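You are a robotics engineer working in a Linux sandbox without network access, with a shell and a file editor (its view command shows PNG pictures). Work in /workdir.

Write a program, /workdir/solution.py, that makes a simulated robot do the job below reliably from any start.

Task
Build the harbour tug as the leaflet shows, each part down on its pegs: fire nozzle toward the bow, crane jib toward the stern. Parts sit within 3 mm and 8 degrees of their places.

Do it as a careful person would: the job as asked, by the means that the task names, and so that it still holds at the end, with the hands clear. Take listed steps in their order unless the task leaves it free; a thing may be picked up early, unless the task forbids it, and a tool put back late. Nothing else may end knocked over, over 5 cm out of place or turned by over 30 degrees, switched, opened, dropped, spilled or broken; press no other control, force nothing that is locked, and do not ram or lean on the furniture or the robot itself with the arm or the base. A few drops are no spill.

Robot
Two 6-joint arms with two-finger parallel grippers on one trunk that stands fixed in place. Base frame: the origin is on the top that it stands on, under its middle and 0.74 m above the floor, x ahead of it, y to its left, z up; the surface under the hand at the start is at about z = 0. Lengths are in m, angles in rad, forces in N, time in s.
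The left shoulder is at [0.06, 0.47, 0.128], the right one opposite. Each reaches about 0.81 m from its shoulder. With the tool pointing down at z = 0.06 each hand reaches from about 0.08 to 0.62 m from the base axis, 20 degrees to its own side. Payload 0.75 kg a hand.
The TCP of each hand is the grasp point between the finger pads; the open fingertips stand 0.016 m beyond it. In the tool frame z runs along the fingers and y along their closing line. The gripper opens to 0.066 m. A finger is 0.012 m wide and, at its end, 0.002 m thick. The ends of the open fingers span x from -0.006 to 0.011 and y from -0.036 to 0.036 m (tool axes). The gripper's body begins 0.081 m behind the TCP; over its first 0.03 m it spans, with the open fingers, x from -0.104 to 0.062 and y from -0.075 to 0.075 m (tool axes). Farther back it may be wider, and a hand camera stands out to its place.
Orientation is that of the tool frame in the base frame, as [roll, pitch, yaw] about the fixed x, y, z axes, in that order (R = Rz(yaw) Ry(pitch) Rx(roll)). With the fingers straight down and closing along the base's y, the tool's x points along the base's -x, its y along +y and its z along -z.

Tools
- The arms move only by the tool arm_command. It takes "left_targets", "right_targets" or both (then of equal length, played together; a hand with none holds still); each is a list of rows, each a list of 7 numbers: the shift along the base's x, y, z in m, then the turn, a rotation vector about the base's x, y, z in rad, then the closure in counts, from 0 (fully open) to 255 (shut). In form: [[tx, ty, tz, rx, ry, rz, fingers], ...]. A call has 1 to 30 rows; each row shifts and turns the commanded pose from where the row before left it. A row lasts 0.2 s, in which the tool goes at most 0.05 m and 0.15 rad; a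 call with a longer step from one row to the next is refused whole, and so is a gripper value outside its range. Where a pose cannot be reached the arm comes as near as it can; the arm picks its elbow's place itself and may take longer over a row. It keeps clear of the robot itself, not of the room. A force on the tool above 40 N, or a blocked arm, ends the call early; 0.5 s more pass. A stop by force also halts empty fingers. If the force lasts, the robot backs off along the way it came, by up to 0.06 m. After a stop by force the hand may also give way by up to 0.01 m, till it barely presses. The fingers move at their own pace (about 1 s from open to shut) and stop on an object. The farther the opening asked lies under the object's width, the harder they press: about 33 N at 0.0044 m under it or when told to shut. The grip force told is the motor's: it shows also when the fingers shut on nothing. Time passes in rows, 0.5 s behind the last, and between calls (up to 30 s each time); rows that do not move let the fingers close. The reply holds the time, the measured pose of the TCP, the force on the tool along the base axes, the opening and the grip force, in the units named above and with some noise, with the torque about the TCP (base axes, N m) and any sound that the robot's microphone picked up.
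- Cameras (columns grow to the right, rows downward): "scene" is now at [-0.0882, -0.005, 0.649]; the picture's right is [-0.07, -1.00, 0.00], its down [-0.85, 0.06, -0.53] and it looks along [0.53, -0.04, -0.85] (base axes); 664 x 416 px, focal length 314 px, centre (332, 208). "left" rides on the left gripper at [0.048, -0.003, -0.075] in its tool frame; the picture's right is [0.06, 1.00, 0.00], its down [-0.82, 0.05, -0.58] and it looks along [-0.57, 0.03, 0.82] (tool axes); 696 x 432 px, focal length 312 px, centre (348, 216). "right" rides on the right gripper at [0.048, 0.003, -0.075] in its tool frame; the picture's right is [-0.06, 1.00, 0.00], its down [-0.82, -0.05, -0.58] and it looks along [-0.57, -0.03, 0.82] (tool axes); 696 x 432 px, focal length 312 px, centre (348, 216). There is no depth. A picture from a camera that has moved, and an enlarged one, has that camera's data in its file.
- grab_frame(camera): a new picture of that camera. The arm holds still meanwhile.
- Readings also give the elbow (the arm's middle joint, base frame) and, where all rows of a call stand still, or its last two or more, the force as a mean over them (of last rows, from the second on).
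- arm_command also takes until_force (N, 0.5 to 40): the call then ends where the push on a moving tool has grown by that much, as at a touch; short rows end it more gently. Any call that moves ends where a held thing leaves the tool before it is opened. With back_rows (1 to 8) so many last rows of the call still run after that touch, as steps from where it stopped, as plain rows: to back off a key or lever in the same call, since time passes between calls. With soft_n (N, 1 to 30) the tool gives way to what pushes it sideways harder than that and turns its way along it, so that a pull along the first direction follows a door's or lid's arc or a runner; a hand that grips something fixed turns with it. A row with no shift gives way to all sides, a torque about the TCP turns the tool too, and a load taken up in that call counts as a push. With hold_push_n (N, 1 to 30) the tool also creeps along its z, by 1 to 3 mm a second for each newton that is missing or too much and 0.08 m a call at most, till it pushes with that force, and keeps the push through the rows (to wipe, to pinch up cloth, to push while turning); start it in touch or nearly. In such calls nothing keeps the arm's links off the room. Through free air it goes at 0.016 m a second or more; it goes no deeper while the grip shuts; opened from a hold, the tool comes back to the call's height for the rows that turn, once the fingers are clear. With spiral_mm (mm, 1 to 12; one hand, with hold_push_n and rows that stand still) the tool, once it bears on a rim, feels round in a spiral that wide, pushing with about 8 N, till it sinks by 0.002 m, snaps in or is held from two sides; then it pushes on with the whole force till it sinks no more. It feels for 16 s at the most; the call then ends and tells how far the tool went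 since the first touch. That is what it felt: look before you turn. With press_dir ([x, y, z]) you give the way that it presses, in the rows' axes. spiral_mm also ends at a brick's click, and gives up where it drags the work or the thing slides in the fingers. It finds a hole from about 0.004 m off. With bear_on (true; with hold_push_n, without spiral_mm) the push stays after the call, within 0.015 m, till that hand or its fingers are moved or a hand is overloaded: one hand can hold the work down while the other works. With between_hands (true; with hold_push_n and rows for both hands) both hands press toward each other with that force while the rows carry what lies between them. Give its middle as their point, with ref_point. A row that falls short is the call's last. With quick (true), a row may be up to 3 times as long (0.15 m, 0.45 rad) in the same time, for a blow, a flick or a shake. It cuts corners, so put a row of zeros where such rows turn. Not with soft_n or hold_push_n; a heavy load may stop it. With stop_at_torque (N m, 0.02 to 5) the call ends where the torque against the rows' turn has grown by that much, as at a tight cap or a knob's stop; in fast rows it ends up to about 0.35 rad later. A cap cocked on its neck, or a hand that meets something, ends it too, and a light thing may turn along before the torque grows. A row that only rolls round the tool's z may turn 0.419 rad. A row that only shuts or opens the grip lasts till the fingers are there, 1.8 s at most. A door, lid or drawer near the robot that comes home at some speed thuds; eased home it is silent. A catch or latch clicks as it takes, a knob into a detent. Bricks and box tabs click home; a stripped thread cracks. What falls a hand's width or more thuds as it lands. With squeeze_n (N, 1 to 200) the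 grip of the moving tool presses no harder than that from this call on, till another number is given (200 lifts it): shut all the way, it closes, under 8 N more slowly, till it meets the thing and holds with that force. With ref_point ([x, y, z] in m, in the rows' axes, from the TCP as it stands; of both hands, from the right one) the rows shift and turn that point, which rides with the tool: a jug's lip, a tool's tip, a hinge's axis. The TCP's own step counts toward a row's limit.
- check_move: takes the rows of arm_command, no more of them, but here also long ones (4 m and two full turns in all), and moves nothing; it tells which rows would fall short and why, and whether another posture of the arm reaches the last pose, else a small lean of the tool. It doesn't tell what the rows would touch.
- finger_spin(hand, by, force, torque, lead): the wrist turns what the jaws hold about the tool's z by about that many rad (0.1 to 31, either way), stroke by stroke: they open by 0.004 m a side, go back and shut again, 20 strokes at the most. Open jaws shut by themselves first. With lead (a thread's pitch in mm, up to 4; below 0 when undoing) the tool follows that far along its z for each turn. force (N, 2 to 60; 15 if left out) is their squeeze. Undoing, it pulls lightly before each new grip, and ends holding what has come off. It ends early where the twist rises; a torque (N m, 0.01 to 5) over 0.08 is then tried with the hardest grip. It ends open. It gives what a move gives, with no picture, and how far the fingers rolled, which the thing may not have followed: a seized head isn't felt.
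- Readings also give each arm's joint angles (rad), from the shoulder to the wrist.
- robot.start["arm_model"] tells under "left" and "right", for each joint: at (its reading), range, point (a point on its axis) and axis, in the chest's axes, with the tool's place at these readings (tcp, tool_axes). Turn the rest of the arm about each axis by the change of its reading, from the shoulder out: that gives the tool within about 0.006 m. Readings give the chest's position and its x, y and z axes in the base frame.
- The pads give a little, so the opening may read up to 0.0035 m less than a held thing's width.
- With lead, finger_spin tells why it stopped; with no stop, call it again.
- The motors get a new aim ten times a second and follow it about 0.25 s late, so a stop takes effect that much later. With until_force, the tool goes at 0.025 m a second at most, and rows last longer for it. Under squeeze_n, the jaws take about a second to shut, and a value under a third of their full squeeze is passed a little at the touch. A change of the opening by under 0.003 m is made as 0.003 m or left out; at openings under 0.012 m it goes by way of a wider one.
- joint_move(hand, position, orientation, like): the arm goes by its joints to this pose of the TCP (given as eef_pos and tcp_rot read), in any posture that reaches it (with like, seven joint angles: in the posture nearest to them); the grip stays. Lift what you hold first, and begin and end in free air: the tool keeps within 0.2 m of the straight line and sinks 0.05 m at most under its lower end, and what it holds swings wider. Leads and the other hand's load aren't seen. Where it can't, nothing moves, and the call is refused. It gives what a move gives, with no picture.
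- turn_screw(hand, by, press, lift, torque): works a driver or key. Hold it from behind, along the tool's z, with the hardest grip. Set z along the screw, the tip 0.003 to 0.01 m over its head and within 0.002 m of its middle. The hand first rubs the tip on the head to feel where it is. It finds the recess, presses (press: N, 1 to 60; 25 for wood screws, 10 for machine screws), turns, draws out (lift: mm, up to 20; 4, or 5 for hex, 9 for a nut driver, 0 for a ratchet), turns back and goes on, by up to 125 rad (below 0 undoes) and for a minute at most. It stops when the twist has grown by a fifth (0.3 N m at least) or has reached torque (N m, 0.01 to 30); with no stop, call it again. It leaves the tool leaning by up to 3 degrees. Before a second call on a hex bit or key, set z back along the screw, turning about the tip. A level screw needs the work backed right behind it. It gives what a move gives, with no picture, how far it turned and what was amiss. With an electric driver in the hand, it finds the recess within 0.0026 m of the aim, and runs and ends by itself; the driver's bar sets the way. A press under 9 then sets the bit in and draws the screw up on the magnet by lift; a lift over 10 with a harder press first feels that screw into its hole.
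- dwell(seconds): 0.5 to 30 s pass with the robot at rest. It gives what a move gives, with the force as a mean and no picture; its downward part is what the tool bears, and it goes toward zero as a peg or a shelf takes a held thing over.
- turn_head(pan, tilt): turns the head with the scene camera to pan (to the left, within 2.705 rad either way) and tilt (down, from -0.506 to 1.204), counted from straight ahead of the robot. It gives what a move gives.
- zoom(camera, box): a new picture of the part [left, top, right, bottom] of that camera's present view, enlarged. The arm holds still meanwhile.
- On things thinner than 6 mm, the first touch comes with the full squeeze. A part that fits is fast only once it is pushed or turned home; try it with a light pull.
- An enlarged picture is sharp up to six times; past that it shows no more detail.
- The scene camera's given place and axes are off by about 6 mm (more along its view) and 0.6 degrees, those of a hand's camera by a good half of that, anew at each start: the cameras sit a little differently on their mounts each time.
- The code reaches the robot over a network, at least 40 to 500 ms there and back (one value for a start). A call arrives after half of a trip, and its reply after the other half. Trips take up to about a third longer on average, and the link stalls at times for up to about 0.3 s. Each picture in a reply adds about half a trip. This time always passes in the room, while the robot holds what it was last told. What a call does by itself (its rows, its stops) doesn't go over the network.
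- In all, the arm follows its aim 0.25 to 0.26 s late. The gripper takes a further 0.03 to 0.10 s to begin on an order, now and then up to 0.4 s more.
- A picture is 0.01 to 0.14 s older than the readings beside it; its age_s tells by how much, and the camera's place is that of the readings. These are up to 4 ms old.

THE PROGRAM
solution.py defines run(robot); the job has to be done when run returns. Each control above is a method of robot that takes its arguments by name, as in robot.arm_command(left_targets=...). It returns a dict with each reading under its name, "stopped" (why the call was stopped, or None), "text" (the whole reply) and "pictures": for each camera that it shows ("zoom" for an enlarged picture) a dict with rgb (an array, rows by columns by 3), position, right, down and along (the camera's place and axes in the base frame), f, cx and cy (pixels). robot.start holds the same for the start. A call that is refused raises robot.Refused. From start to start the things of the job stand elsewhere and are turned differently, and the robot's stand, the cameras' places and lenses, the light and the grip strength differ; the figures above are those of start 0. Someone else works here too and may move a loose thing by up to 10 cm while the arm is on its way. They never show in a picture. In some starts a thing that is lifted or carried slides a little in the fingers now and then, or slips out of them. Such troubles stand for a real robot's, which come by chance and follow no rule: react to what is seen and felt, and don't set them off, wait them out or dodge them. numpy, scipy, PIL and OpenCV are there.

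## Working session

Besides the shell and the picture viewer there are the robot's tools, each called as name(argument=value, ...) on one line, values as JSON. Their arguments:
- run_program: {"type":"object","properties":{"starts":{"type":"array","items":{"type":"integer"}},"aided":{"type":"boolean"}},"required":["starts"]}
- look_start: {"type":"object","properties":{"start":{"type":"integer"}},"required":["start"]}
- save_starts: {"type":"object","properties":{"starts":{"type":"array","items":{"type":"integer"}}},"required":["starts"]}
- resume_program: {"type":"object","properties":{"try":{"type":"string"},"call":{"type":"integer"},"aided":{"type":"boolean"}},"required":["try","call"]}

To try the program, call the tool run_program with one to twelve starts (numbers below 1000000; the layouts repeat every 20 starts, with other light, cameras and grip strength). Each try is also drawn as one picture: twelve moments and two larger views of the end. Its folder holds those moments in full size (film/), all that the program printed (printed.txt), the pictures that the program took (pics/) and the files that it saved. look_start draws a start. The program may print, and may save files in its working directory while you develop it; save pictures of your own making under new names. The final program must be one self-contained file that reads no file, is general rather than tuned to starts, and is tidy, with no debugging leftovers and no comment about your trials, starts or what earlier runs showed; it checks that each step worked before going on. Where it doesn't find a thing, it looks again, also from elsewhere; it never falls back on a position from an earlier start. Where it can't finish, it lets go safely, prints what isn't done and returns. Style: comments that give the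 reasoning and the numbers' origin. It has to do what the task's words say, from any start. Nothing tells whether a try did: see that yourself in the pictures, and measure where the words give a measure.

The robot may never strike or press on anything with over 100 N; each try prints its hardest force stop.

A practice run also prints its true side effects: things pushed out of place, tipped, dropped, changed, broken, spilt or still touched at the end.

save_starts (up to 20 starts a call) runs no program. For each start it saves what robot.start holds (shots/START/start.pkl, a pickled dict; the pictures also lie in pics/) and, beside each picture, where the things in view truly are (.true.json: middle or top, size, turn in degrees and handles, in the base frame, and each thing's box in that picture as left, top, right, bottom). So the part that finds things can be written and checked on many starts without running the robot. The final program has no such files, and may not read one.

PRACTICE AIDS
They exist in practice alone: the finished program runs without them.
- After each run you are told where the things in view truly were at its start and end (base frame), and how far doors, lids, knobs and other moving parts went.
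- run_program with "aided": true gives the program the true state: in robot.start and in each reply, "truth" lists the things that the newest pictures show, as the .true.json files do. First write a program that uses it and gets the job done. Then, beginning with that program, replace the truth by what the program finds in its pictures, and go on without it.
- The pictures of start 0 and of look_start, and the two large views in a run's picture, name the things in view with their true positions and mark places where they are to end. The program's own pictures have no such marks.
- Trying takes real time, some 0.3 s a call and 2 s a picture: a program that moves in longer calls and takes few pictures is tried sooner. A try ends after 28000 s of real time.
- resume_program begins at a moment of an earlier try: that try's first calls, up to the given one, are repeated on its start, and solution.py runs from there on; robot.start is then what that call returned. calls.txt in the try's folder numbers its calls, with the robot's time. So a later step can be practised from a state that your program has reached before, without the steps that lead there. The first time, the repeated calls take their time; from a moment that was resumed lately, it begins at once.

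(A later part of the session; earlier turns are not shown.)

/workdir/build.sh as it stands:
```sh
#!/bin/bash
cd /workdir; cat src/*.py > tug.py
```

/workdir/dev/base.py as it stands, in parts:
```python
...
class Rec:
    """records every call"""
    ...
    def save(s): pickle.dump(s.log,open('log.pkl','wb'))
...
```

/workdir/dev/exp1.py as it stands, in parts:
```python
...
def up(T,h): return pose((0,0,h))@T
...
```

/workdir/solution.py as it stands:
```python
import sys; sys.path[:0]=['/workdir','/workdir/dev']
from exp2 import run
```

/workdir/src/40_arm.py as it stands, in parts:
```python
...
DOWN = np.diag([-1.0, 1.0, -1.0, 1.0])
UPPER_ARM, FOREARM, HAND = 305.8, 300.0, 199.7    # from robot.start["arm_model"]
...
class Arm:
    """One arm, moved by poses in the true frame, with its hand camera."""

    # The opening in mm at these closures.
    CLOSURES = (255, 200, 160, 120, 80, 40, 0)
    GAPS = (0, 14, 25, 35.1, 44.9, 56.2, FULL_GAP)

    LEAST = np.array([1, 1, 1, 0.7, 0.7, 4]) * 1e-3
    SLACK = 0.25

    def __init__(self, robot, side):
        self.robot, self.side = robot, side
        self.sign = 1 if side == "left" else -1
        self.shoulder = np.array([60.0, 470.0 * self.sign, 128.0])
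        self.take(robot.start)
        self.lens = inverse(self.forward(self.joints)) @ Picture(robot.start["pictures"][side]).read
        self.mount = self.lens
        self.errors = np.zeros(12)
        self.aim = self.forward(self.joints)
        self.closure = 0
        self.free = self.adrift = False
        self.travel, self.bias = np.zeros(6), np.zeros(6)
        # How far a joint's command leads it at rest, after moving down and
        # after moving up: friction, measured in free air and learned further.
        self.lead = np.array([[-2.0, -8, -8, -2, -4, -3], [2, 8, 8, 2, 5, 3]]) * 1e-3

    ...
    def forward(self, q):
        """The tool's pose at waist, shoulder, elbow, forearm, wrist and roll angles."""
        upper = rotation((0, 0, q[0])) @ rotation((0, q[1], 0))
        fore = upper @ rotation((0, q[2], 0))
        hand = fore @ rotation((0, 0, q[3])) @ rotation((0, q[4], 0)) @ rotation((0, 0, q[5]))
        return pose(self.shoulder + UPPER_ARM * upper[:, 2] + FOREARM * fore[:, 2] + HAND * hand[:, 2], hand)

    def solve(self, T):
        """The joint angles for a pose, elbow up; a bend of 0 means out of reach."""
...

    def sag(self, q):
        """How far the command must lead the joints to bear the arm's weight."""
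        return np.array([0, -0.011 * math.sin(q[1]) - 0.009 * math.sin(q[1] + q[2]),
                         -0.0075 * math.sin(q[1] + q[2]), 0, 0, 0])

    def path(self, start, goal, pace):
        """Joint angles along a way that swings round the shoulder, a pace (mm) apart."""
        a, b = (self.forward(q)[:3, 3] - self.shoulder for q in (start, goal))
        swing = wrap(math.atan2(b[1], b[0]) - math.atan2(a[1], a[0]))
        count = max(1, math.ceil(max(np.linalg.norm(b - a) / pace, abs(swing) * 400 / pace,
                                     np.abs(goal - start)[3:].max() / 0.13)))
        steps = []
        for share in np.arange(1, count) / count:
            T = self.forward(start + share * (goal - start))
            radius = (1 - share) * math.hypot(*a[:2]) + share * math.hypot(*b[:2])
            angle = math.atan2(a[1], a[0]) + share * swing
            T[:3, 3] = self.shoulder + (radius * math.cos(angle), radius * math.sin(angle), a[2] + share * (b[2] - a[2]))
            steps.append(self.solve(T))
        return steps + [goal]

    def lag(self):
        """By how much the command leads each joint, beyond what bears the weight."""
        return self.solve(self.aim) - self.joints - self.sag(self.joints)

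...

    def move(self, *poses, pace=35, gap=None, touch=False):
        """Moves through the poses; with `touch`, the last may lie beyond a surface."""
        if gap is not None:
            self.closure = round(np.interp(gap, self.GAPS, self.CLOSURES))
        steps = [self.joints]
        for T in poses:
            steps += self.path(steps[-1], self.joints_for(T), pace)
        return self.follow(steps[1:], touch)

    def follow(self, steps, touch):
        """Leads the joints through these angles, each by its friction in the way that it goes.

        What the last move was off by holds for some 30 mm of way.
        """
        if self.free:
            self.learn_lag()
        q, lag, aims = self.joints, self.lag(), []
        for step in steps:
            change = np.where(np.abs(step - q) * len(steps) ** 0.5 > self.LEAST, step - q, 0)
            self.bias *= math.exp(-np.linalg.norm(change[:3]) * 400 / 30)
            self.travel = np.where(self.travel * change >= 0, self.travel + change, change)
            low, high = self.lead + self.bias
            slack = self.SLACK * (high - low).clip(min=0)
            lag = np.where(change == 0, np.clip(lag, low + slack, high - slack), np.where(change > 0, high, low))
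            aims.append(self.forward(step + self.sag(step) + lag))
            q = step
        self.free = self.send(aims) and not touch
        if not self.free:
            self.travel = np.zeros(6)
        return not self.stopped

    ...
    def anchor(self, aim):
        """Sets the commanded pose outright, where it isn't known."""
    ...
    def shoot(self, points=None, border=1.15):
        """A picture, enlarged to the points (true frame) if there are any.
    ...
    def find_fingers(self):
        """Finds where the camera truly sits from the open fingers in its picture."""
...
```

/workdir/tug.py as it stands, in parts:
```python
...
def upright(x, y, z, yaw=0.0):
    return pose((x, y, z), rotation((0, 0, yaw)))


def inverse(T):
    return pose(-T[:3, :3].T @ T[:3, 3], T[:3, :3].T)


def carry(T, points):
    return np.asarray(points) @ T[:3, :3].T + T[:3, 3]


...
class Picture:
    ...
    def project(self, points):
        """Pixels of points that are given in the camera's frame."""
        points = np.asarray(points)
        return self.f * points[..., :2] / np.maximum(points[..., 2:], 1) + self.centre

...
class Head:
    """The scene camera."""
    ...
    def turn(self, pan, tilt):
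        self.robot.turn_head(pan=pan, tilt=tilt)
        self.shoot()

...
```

View /tmp/a.png

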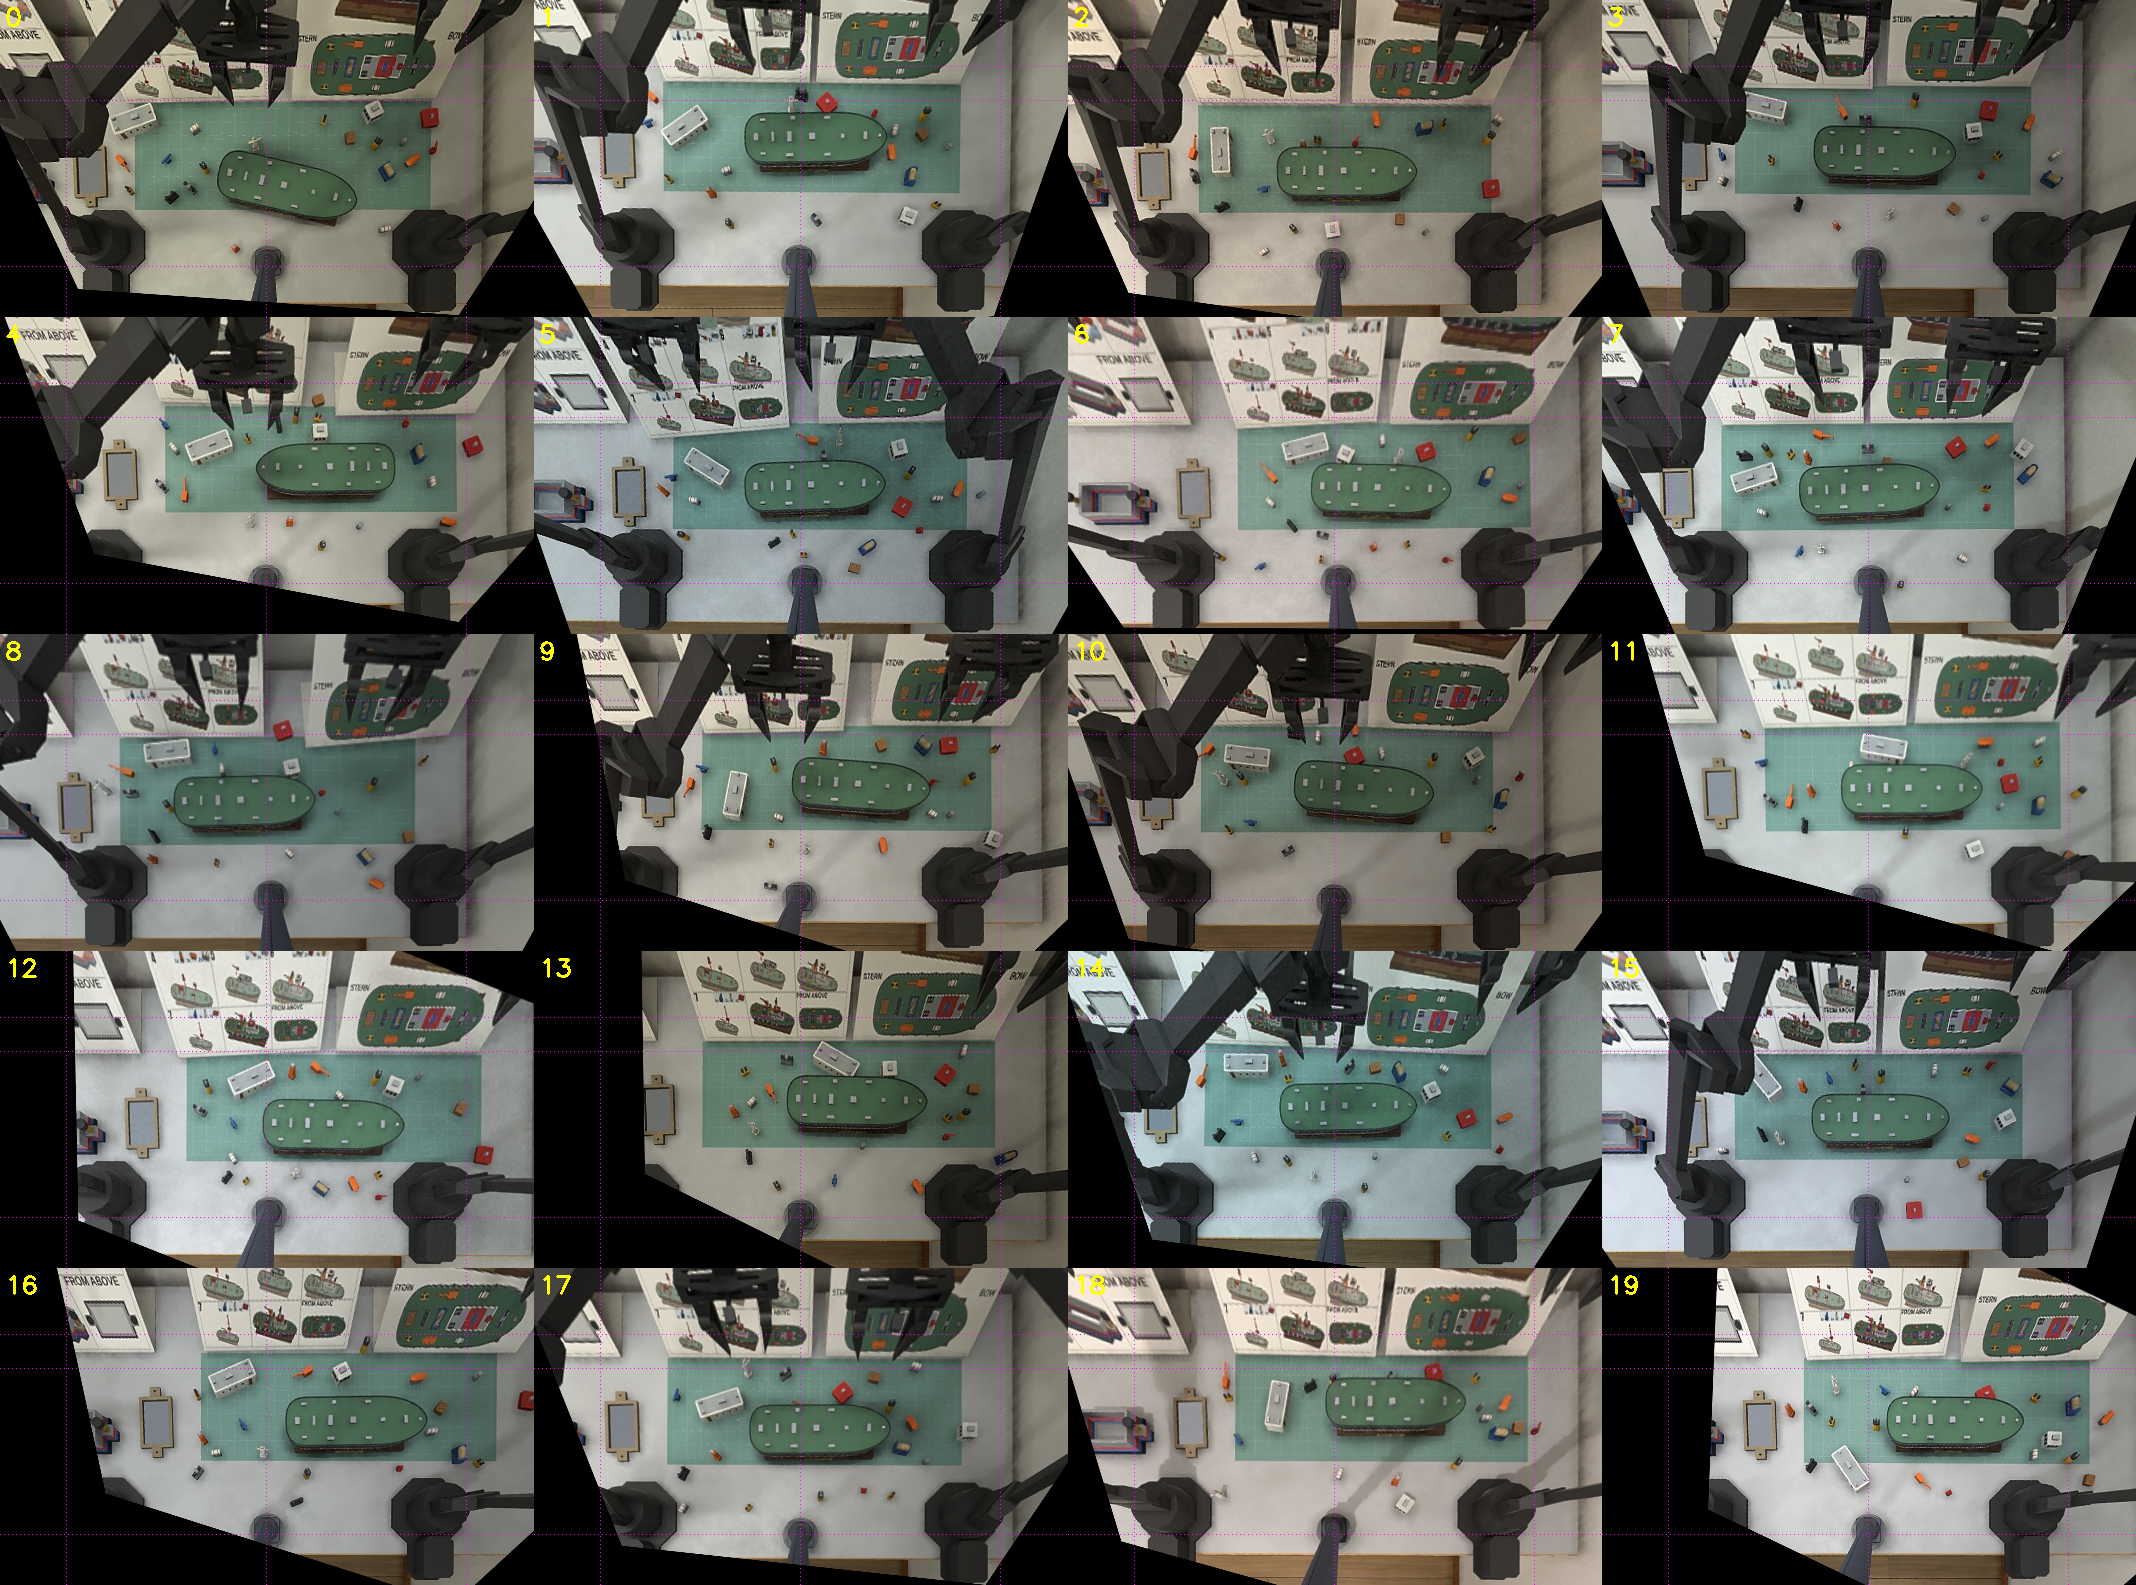

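```bash
cd /workdir && python3 - <<'EOF'
p='src/40_arm.py'; s=open(p).read()
a=s.index("    def sag(self"); b=s.index("    def path(self")
s=s[:a]+s[b:]
a=s.index("    def lag(self"); b=s.index("    def move(self")
s=s[:a]+'''    def leads(self, q):
        """How far each command leads its joint when that goes down, and up.

        The shoulder's friction grows with the reach, as its load does.
        """
        leads = self.lead.copy()
        leads[:, 1] -= np.array([8e-5, 1e-5]) * (UPPER_ARM * math.sin(q[1]) + FOREARM * math.sin(q[1] + q[2]) - 420)
        return leads

    def learn_lag(self):
        """Takes up what the last move in free air showed of the joints' friction."""
        lag, joints = self.solve(self.aim) - self.joints, np.arange(6)
        way = (self.travel > 0).astype(int)
        miss = np.clip(lag - self.leads(self.joints)[way, joints], -0.02, 0.02)
        self.lead[way, joints] += 0.1 * miss * (np.abs(self.travel) > 0.02)
        low, high = off = lag - self.leads(self.joints)
        self.bias = np.where(self.travel != 0, off[way, joints], np.clip(self.bias, high, low))
        self.travel = np.zeros(6)

'''+s[b:]
s=s.replace("        q, lag, aims = self.joints, self.lag(), []","        q, lag, aims = self.joints, self.solve(self.aim) - self.joints, []")
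s=s.replace('''            low, high = self.lead + self.bias
            slack = self.SLACK * (high - low).clip(min=0)
            lag = np.where(change == 0, np.clip(lag, low + slack, high - slack), np.where(change > 0, high, low))
            aims.append(self.forward(step + self.sag(step) + lag))''','''            low, high = self.leads(step) + self.bias
            lag = np.where(change == 0, np.clip(lag, low, high), np.where(change > 0, high, low))
            aims.append(self.forward(step + lag))''')
s=s.replace("    SLACK = 0.25\n","")
s=s.replace("[[-2.0, -8, -8, -2, -4, -3], [2, 8, 8, 2, 5, 3]]","[[-2.0, -26, -19, -2, -3, -3], [2, -3, -2, 2, 5, 3]]")
open(p,'w').write(s)
EOF
./build.sh
cat > dev/exp4.py <<'EOF'
from exp1 import *
def run(robot0):
    robot=Rec(robot0)
    try: go(robot)
    finally: robot.save()
def go(robot):
    arms=[Arm(robot,h) for h in('left','right')]; head=Head(robot)
    for a in arms:
        a.anchor(up(a.tool,10)); a.move(upright(260,470*a.sign,330)@DOWN); robot.tag='fingers'; a.find_fingers()
    for pan in (0.3,-0.45):
        robot.tag=('wide',pan); head.turn(pan,0.95)
        P=carry(inverse(head.camera),[(x,y,0) for x in(-20,620) for y in ((-100,620) if pan>0 else (-850,-100))]); px=head.wide.project(P); lo=px.min(0).clip(0); hi=np.minimum(px.max(0),head.wide.size)
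        t=head.wide.size//4; n=np.ceil((hi-lo)/t).astype(int); lo=np.minimum(lo.astype(int),head.wide.size-n*t)
        robot.tag=('tile',pan)
        for j in range(n[1]):
            for i in range(n[0]):
                c=lo+t*(i,j); robot.zoom(camera='scene',box=[int(x) for x in (*c,*(c+t))])
    for a in arms:
        for k,(x,y,yaw) in enumerate([(330,330,0),(300,120,-0.5),(250,200,-2.6)]):
            a.move(upright(x,y*a.sign,300,yaw*a.sign)@DOWN); robot.tag=('hand',a.side,k); a.shoot()
            for i in range(2): robot.zoom(camera=a.side,box=[348*i,0,348*(i+1),216])
        a.move(upright(260,470*a.sign,330)@DOWN)
EOF
sed -i 's/exp2/exp4/' solution.py
```

```text
(no output)
```

run_program(starts=[20,25,28,33,36,38], aided=true)

```text
start 20: the program ran to its end; ended at 58 s after 50 calls; force stops 0; side effects: none; picture: runs/013_start20/film.png
truly, at the start (base frame, m): tug hull middle [0.201, -0.052, 0.037], turned -103.0 degrees; deckhouse middle [0.417, 0.39, 0.017], turned -70.0 degrees; towing winch middle [0.273, -0.347, 0.015], turned 118.0 degrees; towing post middle [0.199, 0.285, 0.014], turned -139.0 degrees; deck hatch middle [0.373, -0.239, 0.006], turned 98.0 degrees; anchor windlass middle [0.227, 0.231, 0.012], turned -41.0 degrees; capstan middle [0.358, -0.392, 0.011], turned -45.0 degrees; bollard middle [0.22, 0.411, 0.01], turned -146.0 degrees; bollard middle [0.423, -0.163, 0.01], turned 164.0 degrees; life raft middle [0.105, -0.34, 0.011], turned -79.0 degrees; life raft middle [0.398, 0.215, 0.011], turned 126.0 degrees; lifeboat middle [0.303, -0.417, 0.012], turned 125.0 degrees; crane post middle [0.047, 0.095, 0.022], turned 138.0 degrees; crane jib middle [0.295, 0.425, 0.012], turned 39.0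 degrees; smoke stack middle [0.28, 0.185, 0.02], turned 48.0 degrees; smoke stack middle [0.349, -0.311, 0.02], turned -131.0 degrees
truly, at the end (base frame, m): tug hull middle [0.201, -0.052, 0.037], turned -103.0 degrees; deckhouse middle [0.417, 0.39, 0.017], turned -70.0 degrees; towing winch middle [0.273, -0.347, 0.015], turned 118.0 degrees; towing post middle [0.199, 0.285, 0.014], turned -139.0 degrees; deck hatch middle [0.373, -0.239, 0.006], turned 98.0 degrees; anchor windlass middle [0.227, 0.231, 0.012], turned -41.0 degrees; capstan middle [0.358, -0.392, 0.011], turned -45.0 degrees; bollard middle [0.22, 0.411, 0.01], turned -146.0 degrees; bollard middle [0.423, -0.163, 0.01], turned 164.0 degrees; life raft middle [0.105, -0.34, 0.011], turned -79.0 degrees; life raft middle [0.398, 0.215, 0.011], turned 126.0 degrees; lifeboat middle [0.303, -0.417, 0.012], turned 125.0 degrees; crane post middle [0.047, 0.095, 0.022], turned 138.0 degrees; crane jib middle [0.295, 0.425, 0.012], turned 39.0 degrees; smoke stack middle [0.28, 0.185, 0.02], turned 48.0 degrees; smoke stack middle [0.349, -0.311, 0.02], turned -131.0 degrees

start 25: the program ran to its end; ended at 46 s after 53 calls; force stops 0; side effects: none; picture: runs/013_start25/film.png
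truly, at the start (base frame, m): tug hull middle [0.257, -0.025, 0.037], turned -88.0 degrees; deckhouse middle [0.338, 0.287, 0.017], turned -122.0 degrees; towing winch middle [0.11, -0.182, 0.015], turned -145.0 degrees; towing post middle [0.124, 0.092, 0.014], turned 34.0 degrees; deck hatch middle [0.049, -0.147, 0.006], turned -17.0 degrees; anchor windlass middle [0.371, -0.053, 0.012], turned 100.0 degrees; capstan middle [0.266, -0.512, 0.011], turned 124.0 degrees; bollard middle [0.15, 0.036, 0.01], turned 33.0 degrees; bollard middle [0.089, 0.004, 0.01], turned 86.0 degrees; life raft middle [0.252, -0.384, 0.011], turned 86.0 degrees; life raft middle [0.246, 0.329, 0.011], turned -102.0 degrees; lifeboat middle [0.279, -0.444, 0.012], turned -22.0 degrees; crane post middle [0.274, 0.42, 0.022], turned 49.0 degrees; crane jib middle [0.43, -0.003, 0.012], turned -101.0 degrees; smoke stack middle [0.139, 0.357, 0.02], turned 85.0 degrees; smoke stack middle [0.324, -0.302, 0.02], turned 144.0 degrees
truly, at the end (base frame, m): tug hull middle [0.257, -0.025, 0.037], turned -88.0 degrees; deckhouse middle [0.338, 0.287, 0.017], turned -122.0 degrees; towing winch middle [0.11, -0.182, 0.015], turned -145.0 degrees; towing post middle [0.124, 0.092, 0.014], turned 34.0 degrees; deck hatch middle [0.049, -0.147, 0.006], turned -17.0 degrees; anchor windlass middle [0.371, -0.053, 0.012], turned 100.0 degrees; capstan middle [0.266, -0.512, 0.011], turned 124.0 degrees; bollard middle [0.15, 0.036, 0.01], turned 33.0 degrees; bollard middle [0.089, 0.004, 0.01], turned 86.0 degrees; life raft middle [0.252, -0.384, 0.011], turned 86.0 degrees; life raft middle [0.246, 0.329, 0.011], turned -102.0 degrees; lifeboat middle [0.279, -0.444, 0.012], turned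 -22.0 degrees; crane post middle [0.274, 0.42, 0.022], turned 49.0 degrees; crane jib middle [0.43, -0.003, 0.012], turned -101.0 degrees; smoke stack middle [0.139, 0.357, 0.02], turned 85.0 degrees; smoke stack middle [0.324, -0.302, 0.02], turned 144.0 degrees

start 28: the program ran to its end; ended at 44 s after 50 calls; force stops 0; side effects: none; picture: runs/013_start28/film.png
truly, at the start (base frame, m): tug hull middle [0.256, 0.07, 0.037], turned -89.0 degrees; deckhouse middle [0.425, 0.297, 0.017], turned -84.0 degrees; towing winch middle [0.126, -0.278, 0.015], turned 129.0 degrees; towing post middle [0.188, 0.342, 0.014], turned -58.0 degrees; deck hatch middle [0.185, -0.406, 0.006], turned -73.0 degrees; anchor windlass middle [0.315, 0.41, 0.012], turned 3.0 degrees; capstan middle [0.259, -0.197, 0.011], turned -120.0 degrees; bollard middle [0.11, 0.16, 0.01], turned -9.0 degrees; bollard middle [0.407, -0.448, 0.01], turned 133.0 degrees; life raft middle [0.136, -0.055, 0.011], turned -138.0 degrees; life raft middle [0.38, 0.14, 0.011], turned -175.0 degrees; lifeboat middle [0.046, -0.309, 0.012], turned 62.0 degrees; crane post middle [0.12, 0.345, 0.022], turned 174.0 degrees; crane jib middle [0.381, 0.437, 0.012], turned -105.0 degrees; smoke stack middle [0.271, 0.297, 0.02], turned -161.0 degrees; smoke stack middle [0.331, -0.294, 0.02], turned -14.0 degrees
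truly, at the end (base frame, m): tug hull middle [0.256, 0.07, 0.037], turned -89.0 degrees; deckhouse middle [0.425, 0.297, 0.017], turned -84.0 degrees; towing winch middle [0.126, -0.278, 0.015], turned 129.0 degrees; towing post middle [0.188, 0.342, 0.014], turned -58.0 degrees; deck hatch middle [0.185, -0.406, 0.006], turned -73.0 degrees; anchor windlass middle [0.315, 0.41, 0.012], turned 3.0 degrees; capstan middle [0.259, -0.197, 0.011], turned -120.0 degrees; bollard middle [0.11, 0.16, 0.01], turned -9.0 degrees; bollard middle [0.407, -0.448, 0.01], turned 133.0 degrees; life raft middle [0.136, -0.055, 0.011], turned -138.0 degrees; life raft middle [0.38, 0.14, 0.011], turned -175.0 degrees; lifeboat middle [0.046, -0.309, 0.012], turned 62.0 degrees; crane post middle [0.12, 0.345, 0.022], turned 174.0 degrees; crane jib middle [0.381, 0.437, 0.012], turned -105.0 degrees; smoke stack middle [0.271, 0.297, 0.02], turned -161.0 degrees; smoke stack middle [0.331, -0.294, 0.02], turned -14.0 degrees

start 33: the program ran to its end; ended at 42 s after 50 calls; force stops 0; side effects: none; picture: runs/013_start33/film.png
truly, at the start (base frame, m): tug hull middle [0.311, -0.152, 0.037], turned -91.0 degrees; deckhouse middle [0.458, -0.101, 0.017], turned 60.0 degrees; towing winch middle [0.182, -0.6, 0.015], turned 20.0 degrees; towing post middle [0.183, 0.157, 0.014], turned -86.0 degrees; deck hatch middle [0.387, -0.511, 0.006], turned 173.0 degrees; anchor windlass middle [0.473, 0.044, 0.012], turned -8.0 degrees; capstan middle [0.217, -0.18, 0.011], turned -178.0 degrees; bollard middle [0.438, 0.17, 0.01], turned -60.0 degrees; bollard middle [0.299, -0.431, 0.01], turned 53.0 degrees; life raft middle [0.494, -0.476,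 0.011], turned 167.0 degrees; life raft middle [0.344, 0.148, 0.011], turned -43.0 degrees; lifeboat middle [0.095, -0.341, 0.012], turned 34.0 degrees; crane post middle [0.313, 0.198, 0.022], turned -72.0 degrees; crane jib middle [0.367, 0.087, 0.012], turned 28.0 degrees; smoke stack middle [0.095, 0.071, 0.02], turned 28.0 degrees; smoke stack middle [0.305, -0.473, 0.02], turned 87.0 degrees
truly, at the end (base frame, m): tug hull middle [0.311, -0.152, 0.037], turned -91.0 degrees; deckhouse middle [0.458, -0.101, 0.017], turned 60.0 degrees; towing winch middle [0.182, -0.6, 0.015], turned 20.0 degrees; towing post middle [0.183, 0.157, 0.014], turned -86.0 degrees; deck hatch middle [0.387, -0.511, 0.006], turned 173.0 degrees; anchor windlass middle [0.473, 0.044, 0.012], turned -8.0 degrees; capstan middle [0.217, -0.18, 0.011], turned -178.0 degrees; bollard middle [0.438, 0.17, 0.01], turned -60.0 degrees; bollard middle [0.299, -0.431, 0.01], turned 53.0 degrees; life raft middle [0.494, -0.476, 0.011], turned 167.0 degrees; life raft middle [0.344, 0.148, 0.011], turned -43.0 degrees; lifeboat middle [0.095, -0.341, 0.012], turned 34.0 degrees; crane post middle [0.313, 0.198, 0.022], turned -72.0 degrees; crane jib middle [0.367, 0.087, 0.012], turned 28.0 degrees; smoke stack middle [0.095, 0.071, 0.02], turned 28.0 degrees; smoke stack middle [0.305, -0.473, 0.02], turned 87.0 degrees

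start 36: the program ran to its end; ended at 47 s after 56 calls; force stops 0; side effects: none; picture: runs/013_start36/film.png
truly, at the start (base frame, m): tug hull middle [0.292, -0.239, 0.037], turned -89.0 degrees; deckhouse middle [0.447, 0.102, 0.017], turned 114.0 degrees; towing winch middle [0.229, -0.561, 0.015], turned -87.0 degrees; towing post middle [0.091, -0.086, 0.014], turned 22.0 degrees; deck hatch middle [0.369, -0.509, 0.006], turned -122.0 degrees; anchor windlass middle [0.177, 0.207, 0.012], turned 54.0 degrees; capstan middle [0.46, -0.612, 0.011], turned -135.0 degrees; bollard middle [0.405, 0.208, 0.01], turned 24.0 degrees; bollard middle [0.207, -0.619, 0.01], turned -135.0 degrees; life raft middle [0.297, -0.479, 0.011], turned -83.0 degrees; life raft middle [0.234, 0.151, 0.011], turned -80.0 degrees; lifeboat middle [0.452, -0.438, 0.012], turned 100.0 degrees; crane post middle [0.273, 0.189, 0.022], turned -138.0 degrees; crane jib middle [0.466, -0.101, 0.012], turned -58.0 degrees; smoke stack middle [0.17, -0.114, 0.02], turned -153.0 degrees; smoke stack middle [0.541, -0.281, 0.02], turned 175.0 degrees
truly, at the end (base frame, m): tug hull middle [0.292, -0.239, 0.037], turned -89.0 degrees; deckhouse middle [0.447, 0.102, 0.017], turned 114.0 degrees; towing winch middle [0.229, -0.561, 0.015], turned -87.0 degrees; towing post middle [0.091, -0.086, 0.014], turned 22.0 degrees; deck hatch middle [0.369, -0.509, 0.006], turned -122.0 degrees; anchor windlass middle [0.177, 0.207, 0.012], turned 54.0 degrees; capstan middle [0.46, -0.612, 0.011], turned -135.0 degrees; bollard middle [0.405, 0.208, 0.01], turned 24.0 degrees; bollard middle [0.207, -0.619, 0.01], turned -135.0 degrees; life raft middle [0.297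, -0.479, 0.011], turned -83.0 degrees; life raft middle [0.234, 0.151, 0.011], turned -80.0 degrees; lifeboat middle [0.452, -0.438, 0.012], turned 100.0 degrees; crane post middle [0.273, 0.189, 0.022], turned -138.0 degrees; crane jib middle [0.466, -0.101, 0.012], turned -58.0 degrees; smoke stack middle [0.17, -0.114, 0.02], turned -153.0 degrees; smoke stack middle [0.541, -0.281, 0.02], turned 175.0 degrees

start 38: the program ran to its end; ended at 62 s after 50 calls; force stops 0; side effects: none; picture: runs/013_start38/film.png
truly, at the start (base frame, m): tug hull middle [0.344, -0.166, 0.037], turned -90.0 degrees; deckhouse middle [0.369, 0.167, 0.017], turned -9.0 degrees; towing winch middle [0.295, -0.484, 0.015], turned 168.0 degrees; towing post middle [0.433, 0.073, 0.014], turned -152.0 degrees; deck hatch middle [0.315, -0.544, 0.006], turned -97.0 degrees; capstan middle [0.373, -0.43, 0.011], turned -39.0 degrees; bollard middle [0.4, 0.316, 0.01], turned 101.0 degrees; bollard middle [0.46, -0.417, 0.01], turned -141.0 degrees; life raft middle [0.34, -0.445, 0.011], turned -90.0 degrees; life raft middle [0.172, -0.014, 0.011], turned -20.0 degrees; lifeboat middle [0.382, -0.5, 0.012], turned 153.0 degrees; crane post middle [0.151, -0.179, 0.022], turned -103.0 degrees; crane jib middle [0.462, 0.323, 0.012], turned 174.0 degrees; smoke stack middle [0.443, 0.006, 0.02], turned 137.0 degrees; smoke stack middle [0.202, -0.355, 0.02], turned -30.0 degrees; fire nozzle middle [0.311, -0.595, 0.013], turned -4.0 degrees
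truly, at the end (base frame, m): tug hull middle [0.344, -0.166, 0.037], turned -90.0 degrees; deckhouse middle [0.369, 0.167, 0.017], turned -9.0 degrees; towing winch middle [0.295, -0.484, 0.015], turned 168.0 degrees; towing post middle [0.433, 0.073, 0.014], turned -152.0 degrees; deck hatch middle [0.315, -0.544, 0.006], turned -97.0 degrees; anchor windlass middle [0.453, -0.166, 0.012], turned 99.0 degrees; capstan middle [0.373, -0.43, 0.011], turned -39.0 degrees; bollard middle [0.4, 0.316, 0.01], turned 101.0 degrees; bollard middle [0.46, -0.417, 0.01], turned -141.0 degrees; life raft middle [0.34, -0.445, 0.011], turned -90.0 degrees; life raft middle [0.172, -0.014, 0.011], turned -20.0 degrees; lifeboat middle [0.382, -0.5, 0.012], turned 153.0 degrees; crane post middle [0.151, -0.179, 0.022], turned -103.0 degrees; crane jib middle [0.462, 0.323, 0.012], turned 174.0 degrees; smoke stack middle [0.443, 0.006, 0.02], turned 137.0 degrees; smoke stack middle [0.202, -0.355, 0.02], turned -30.0 degrees
```

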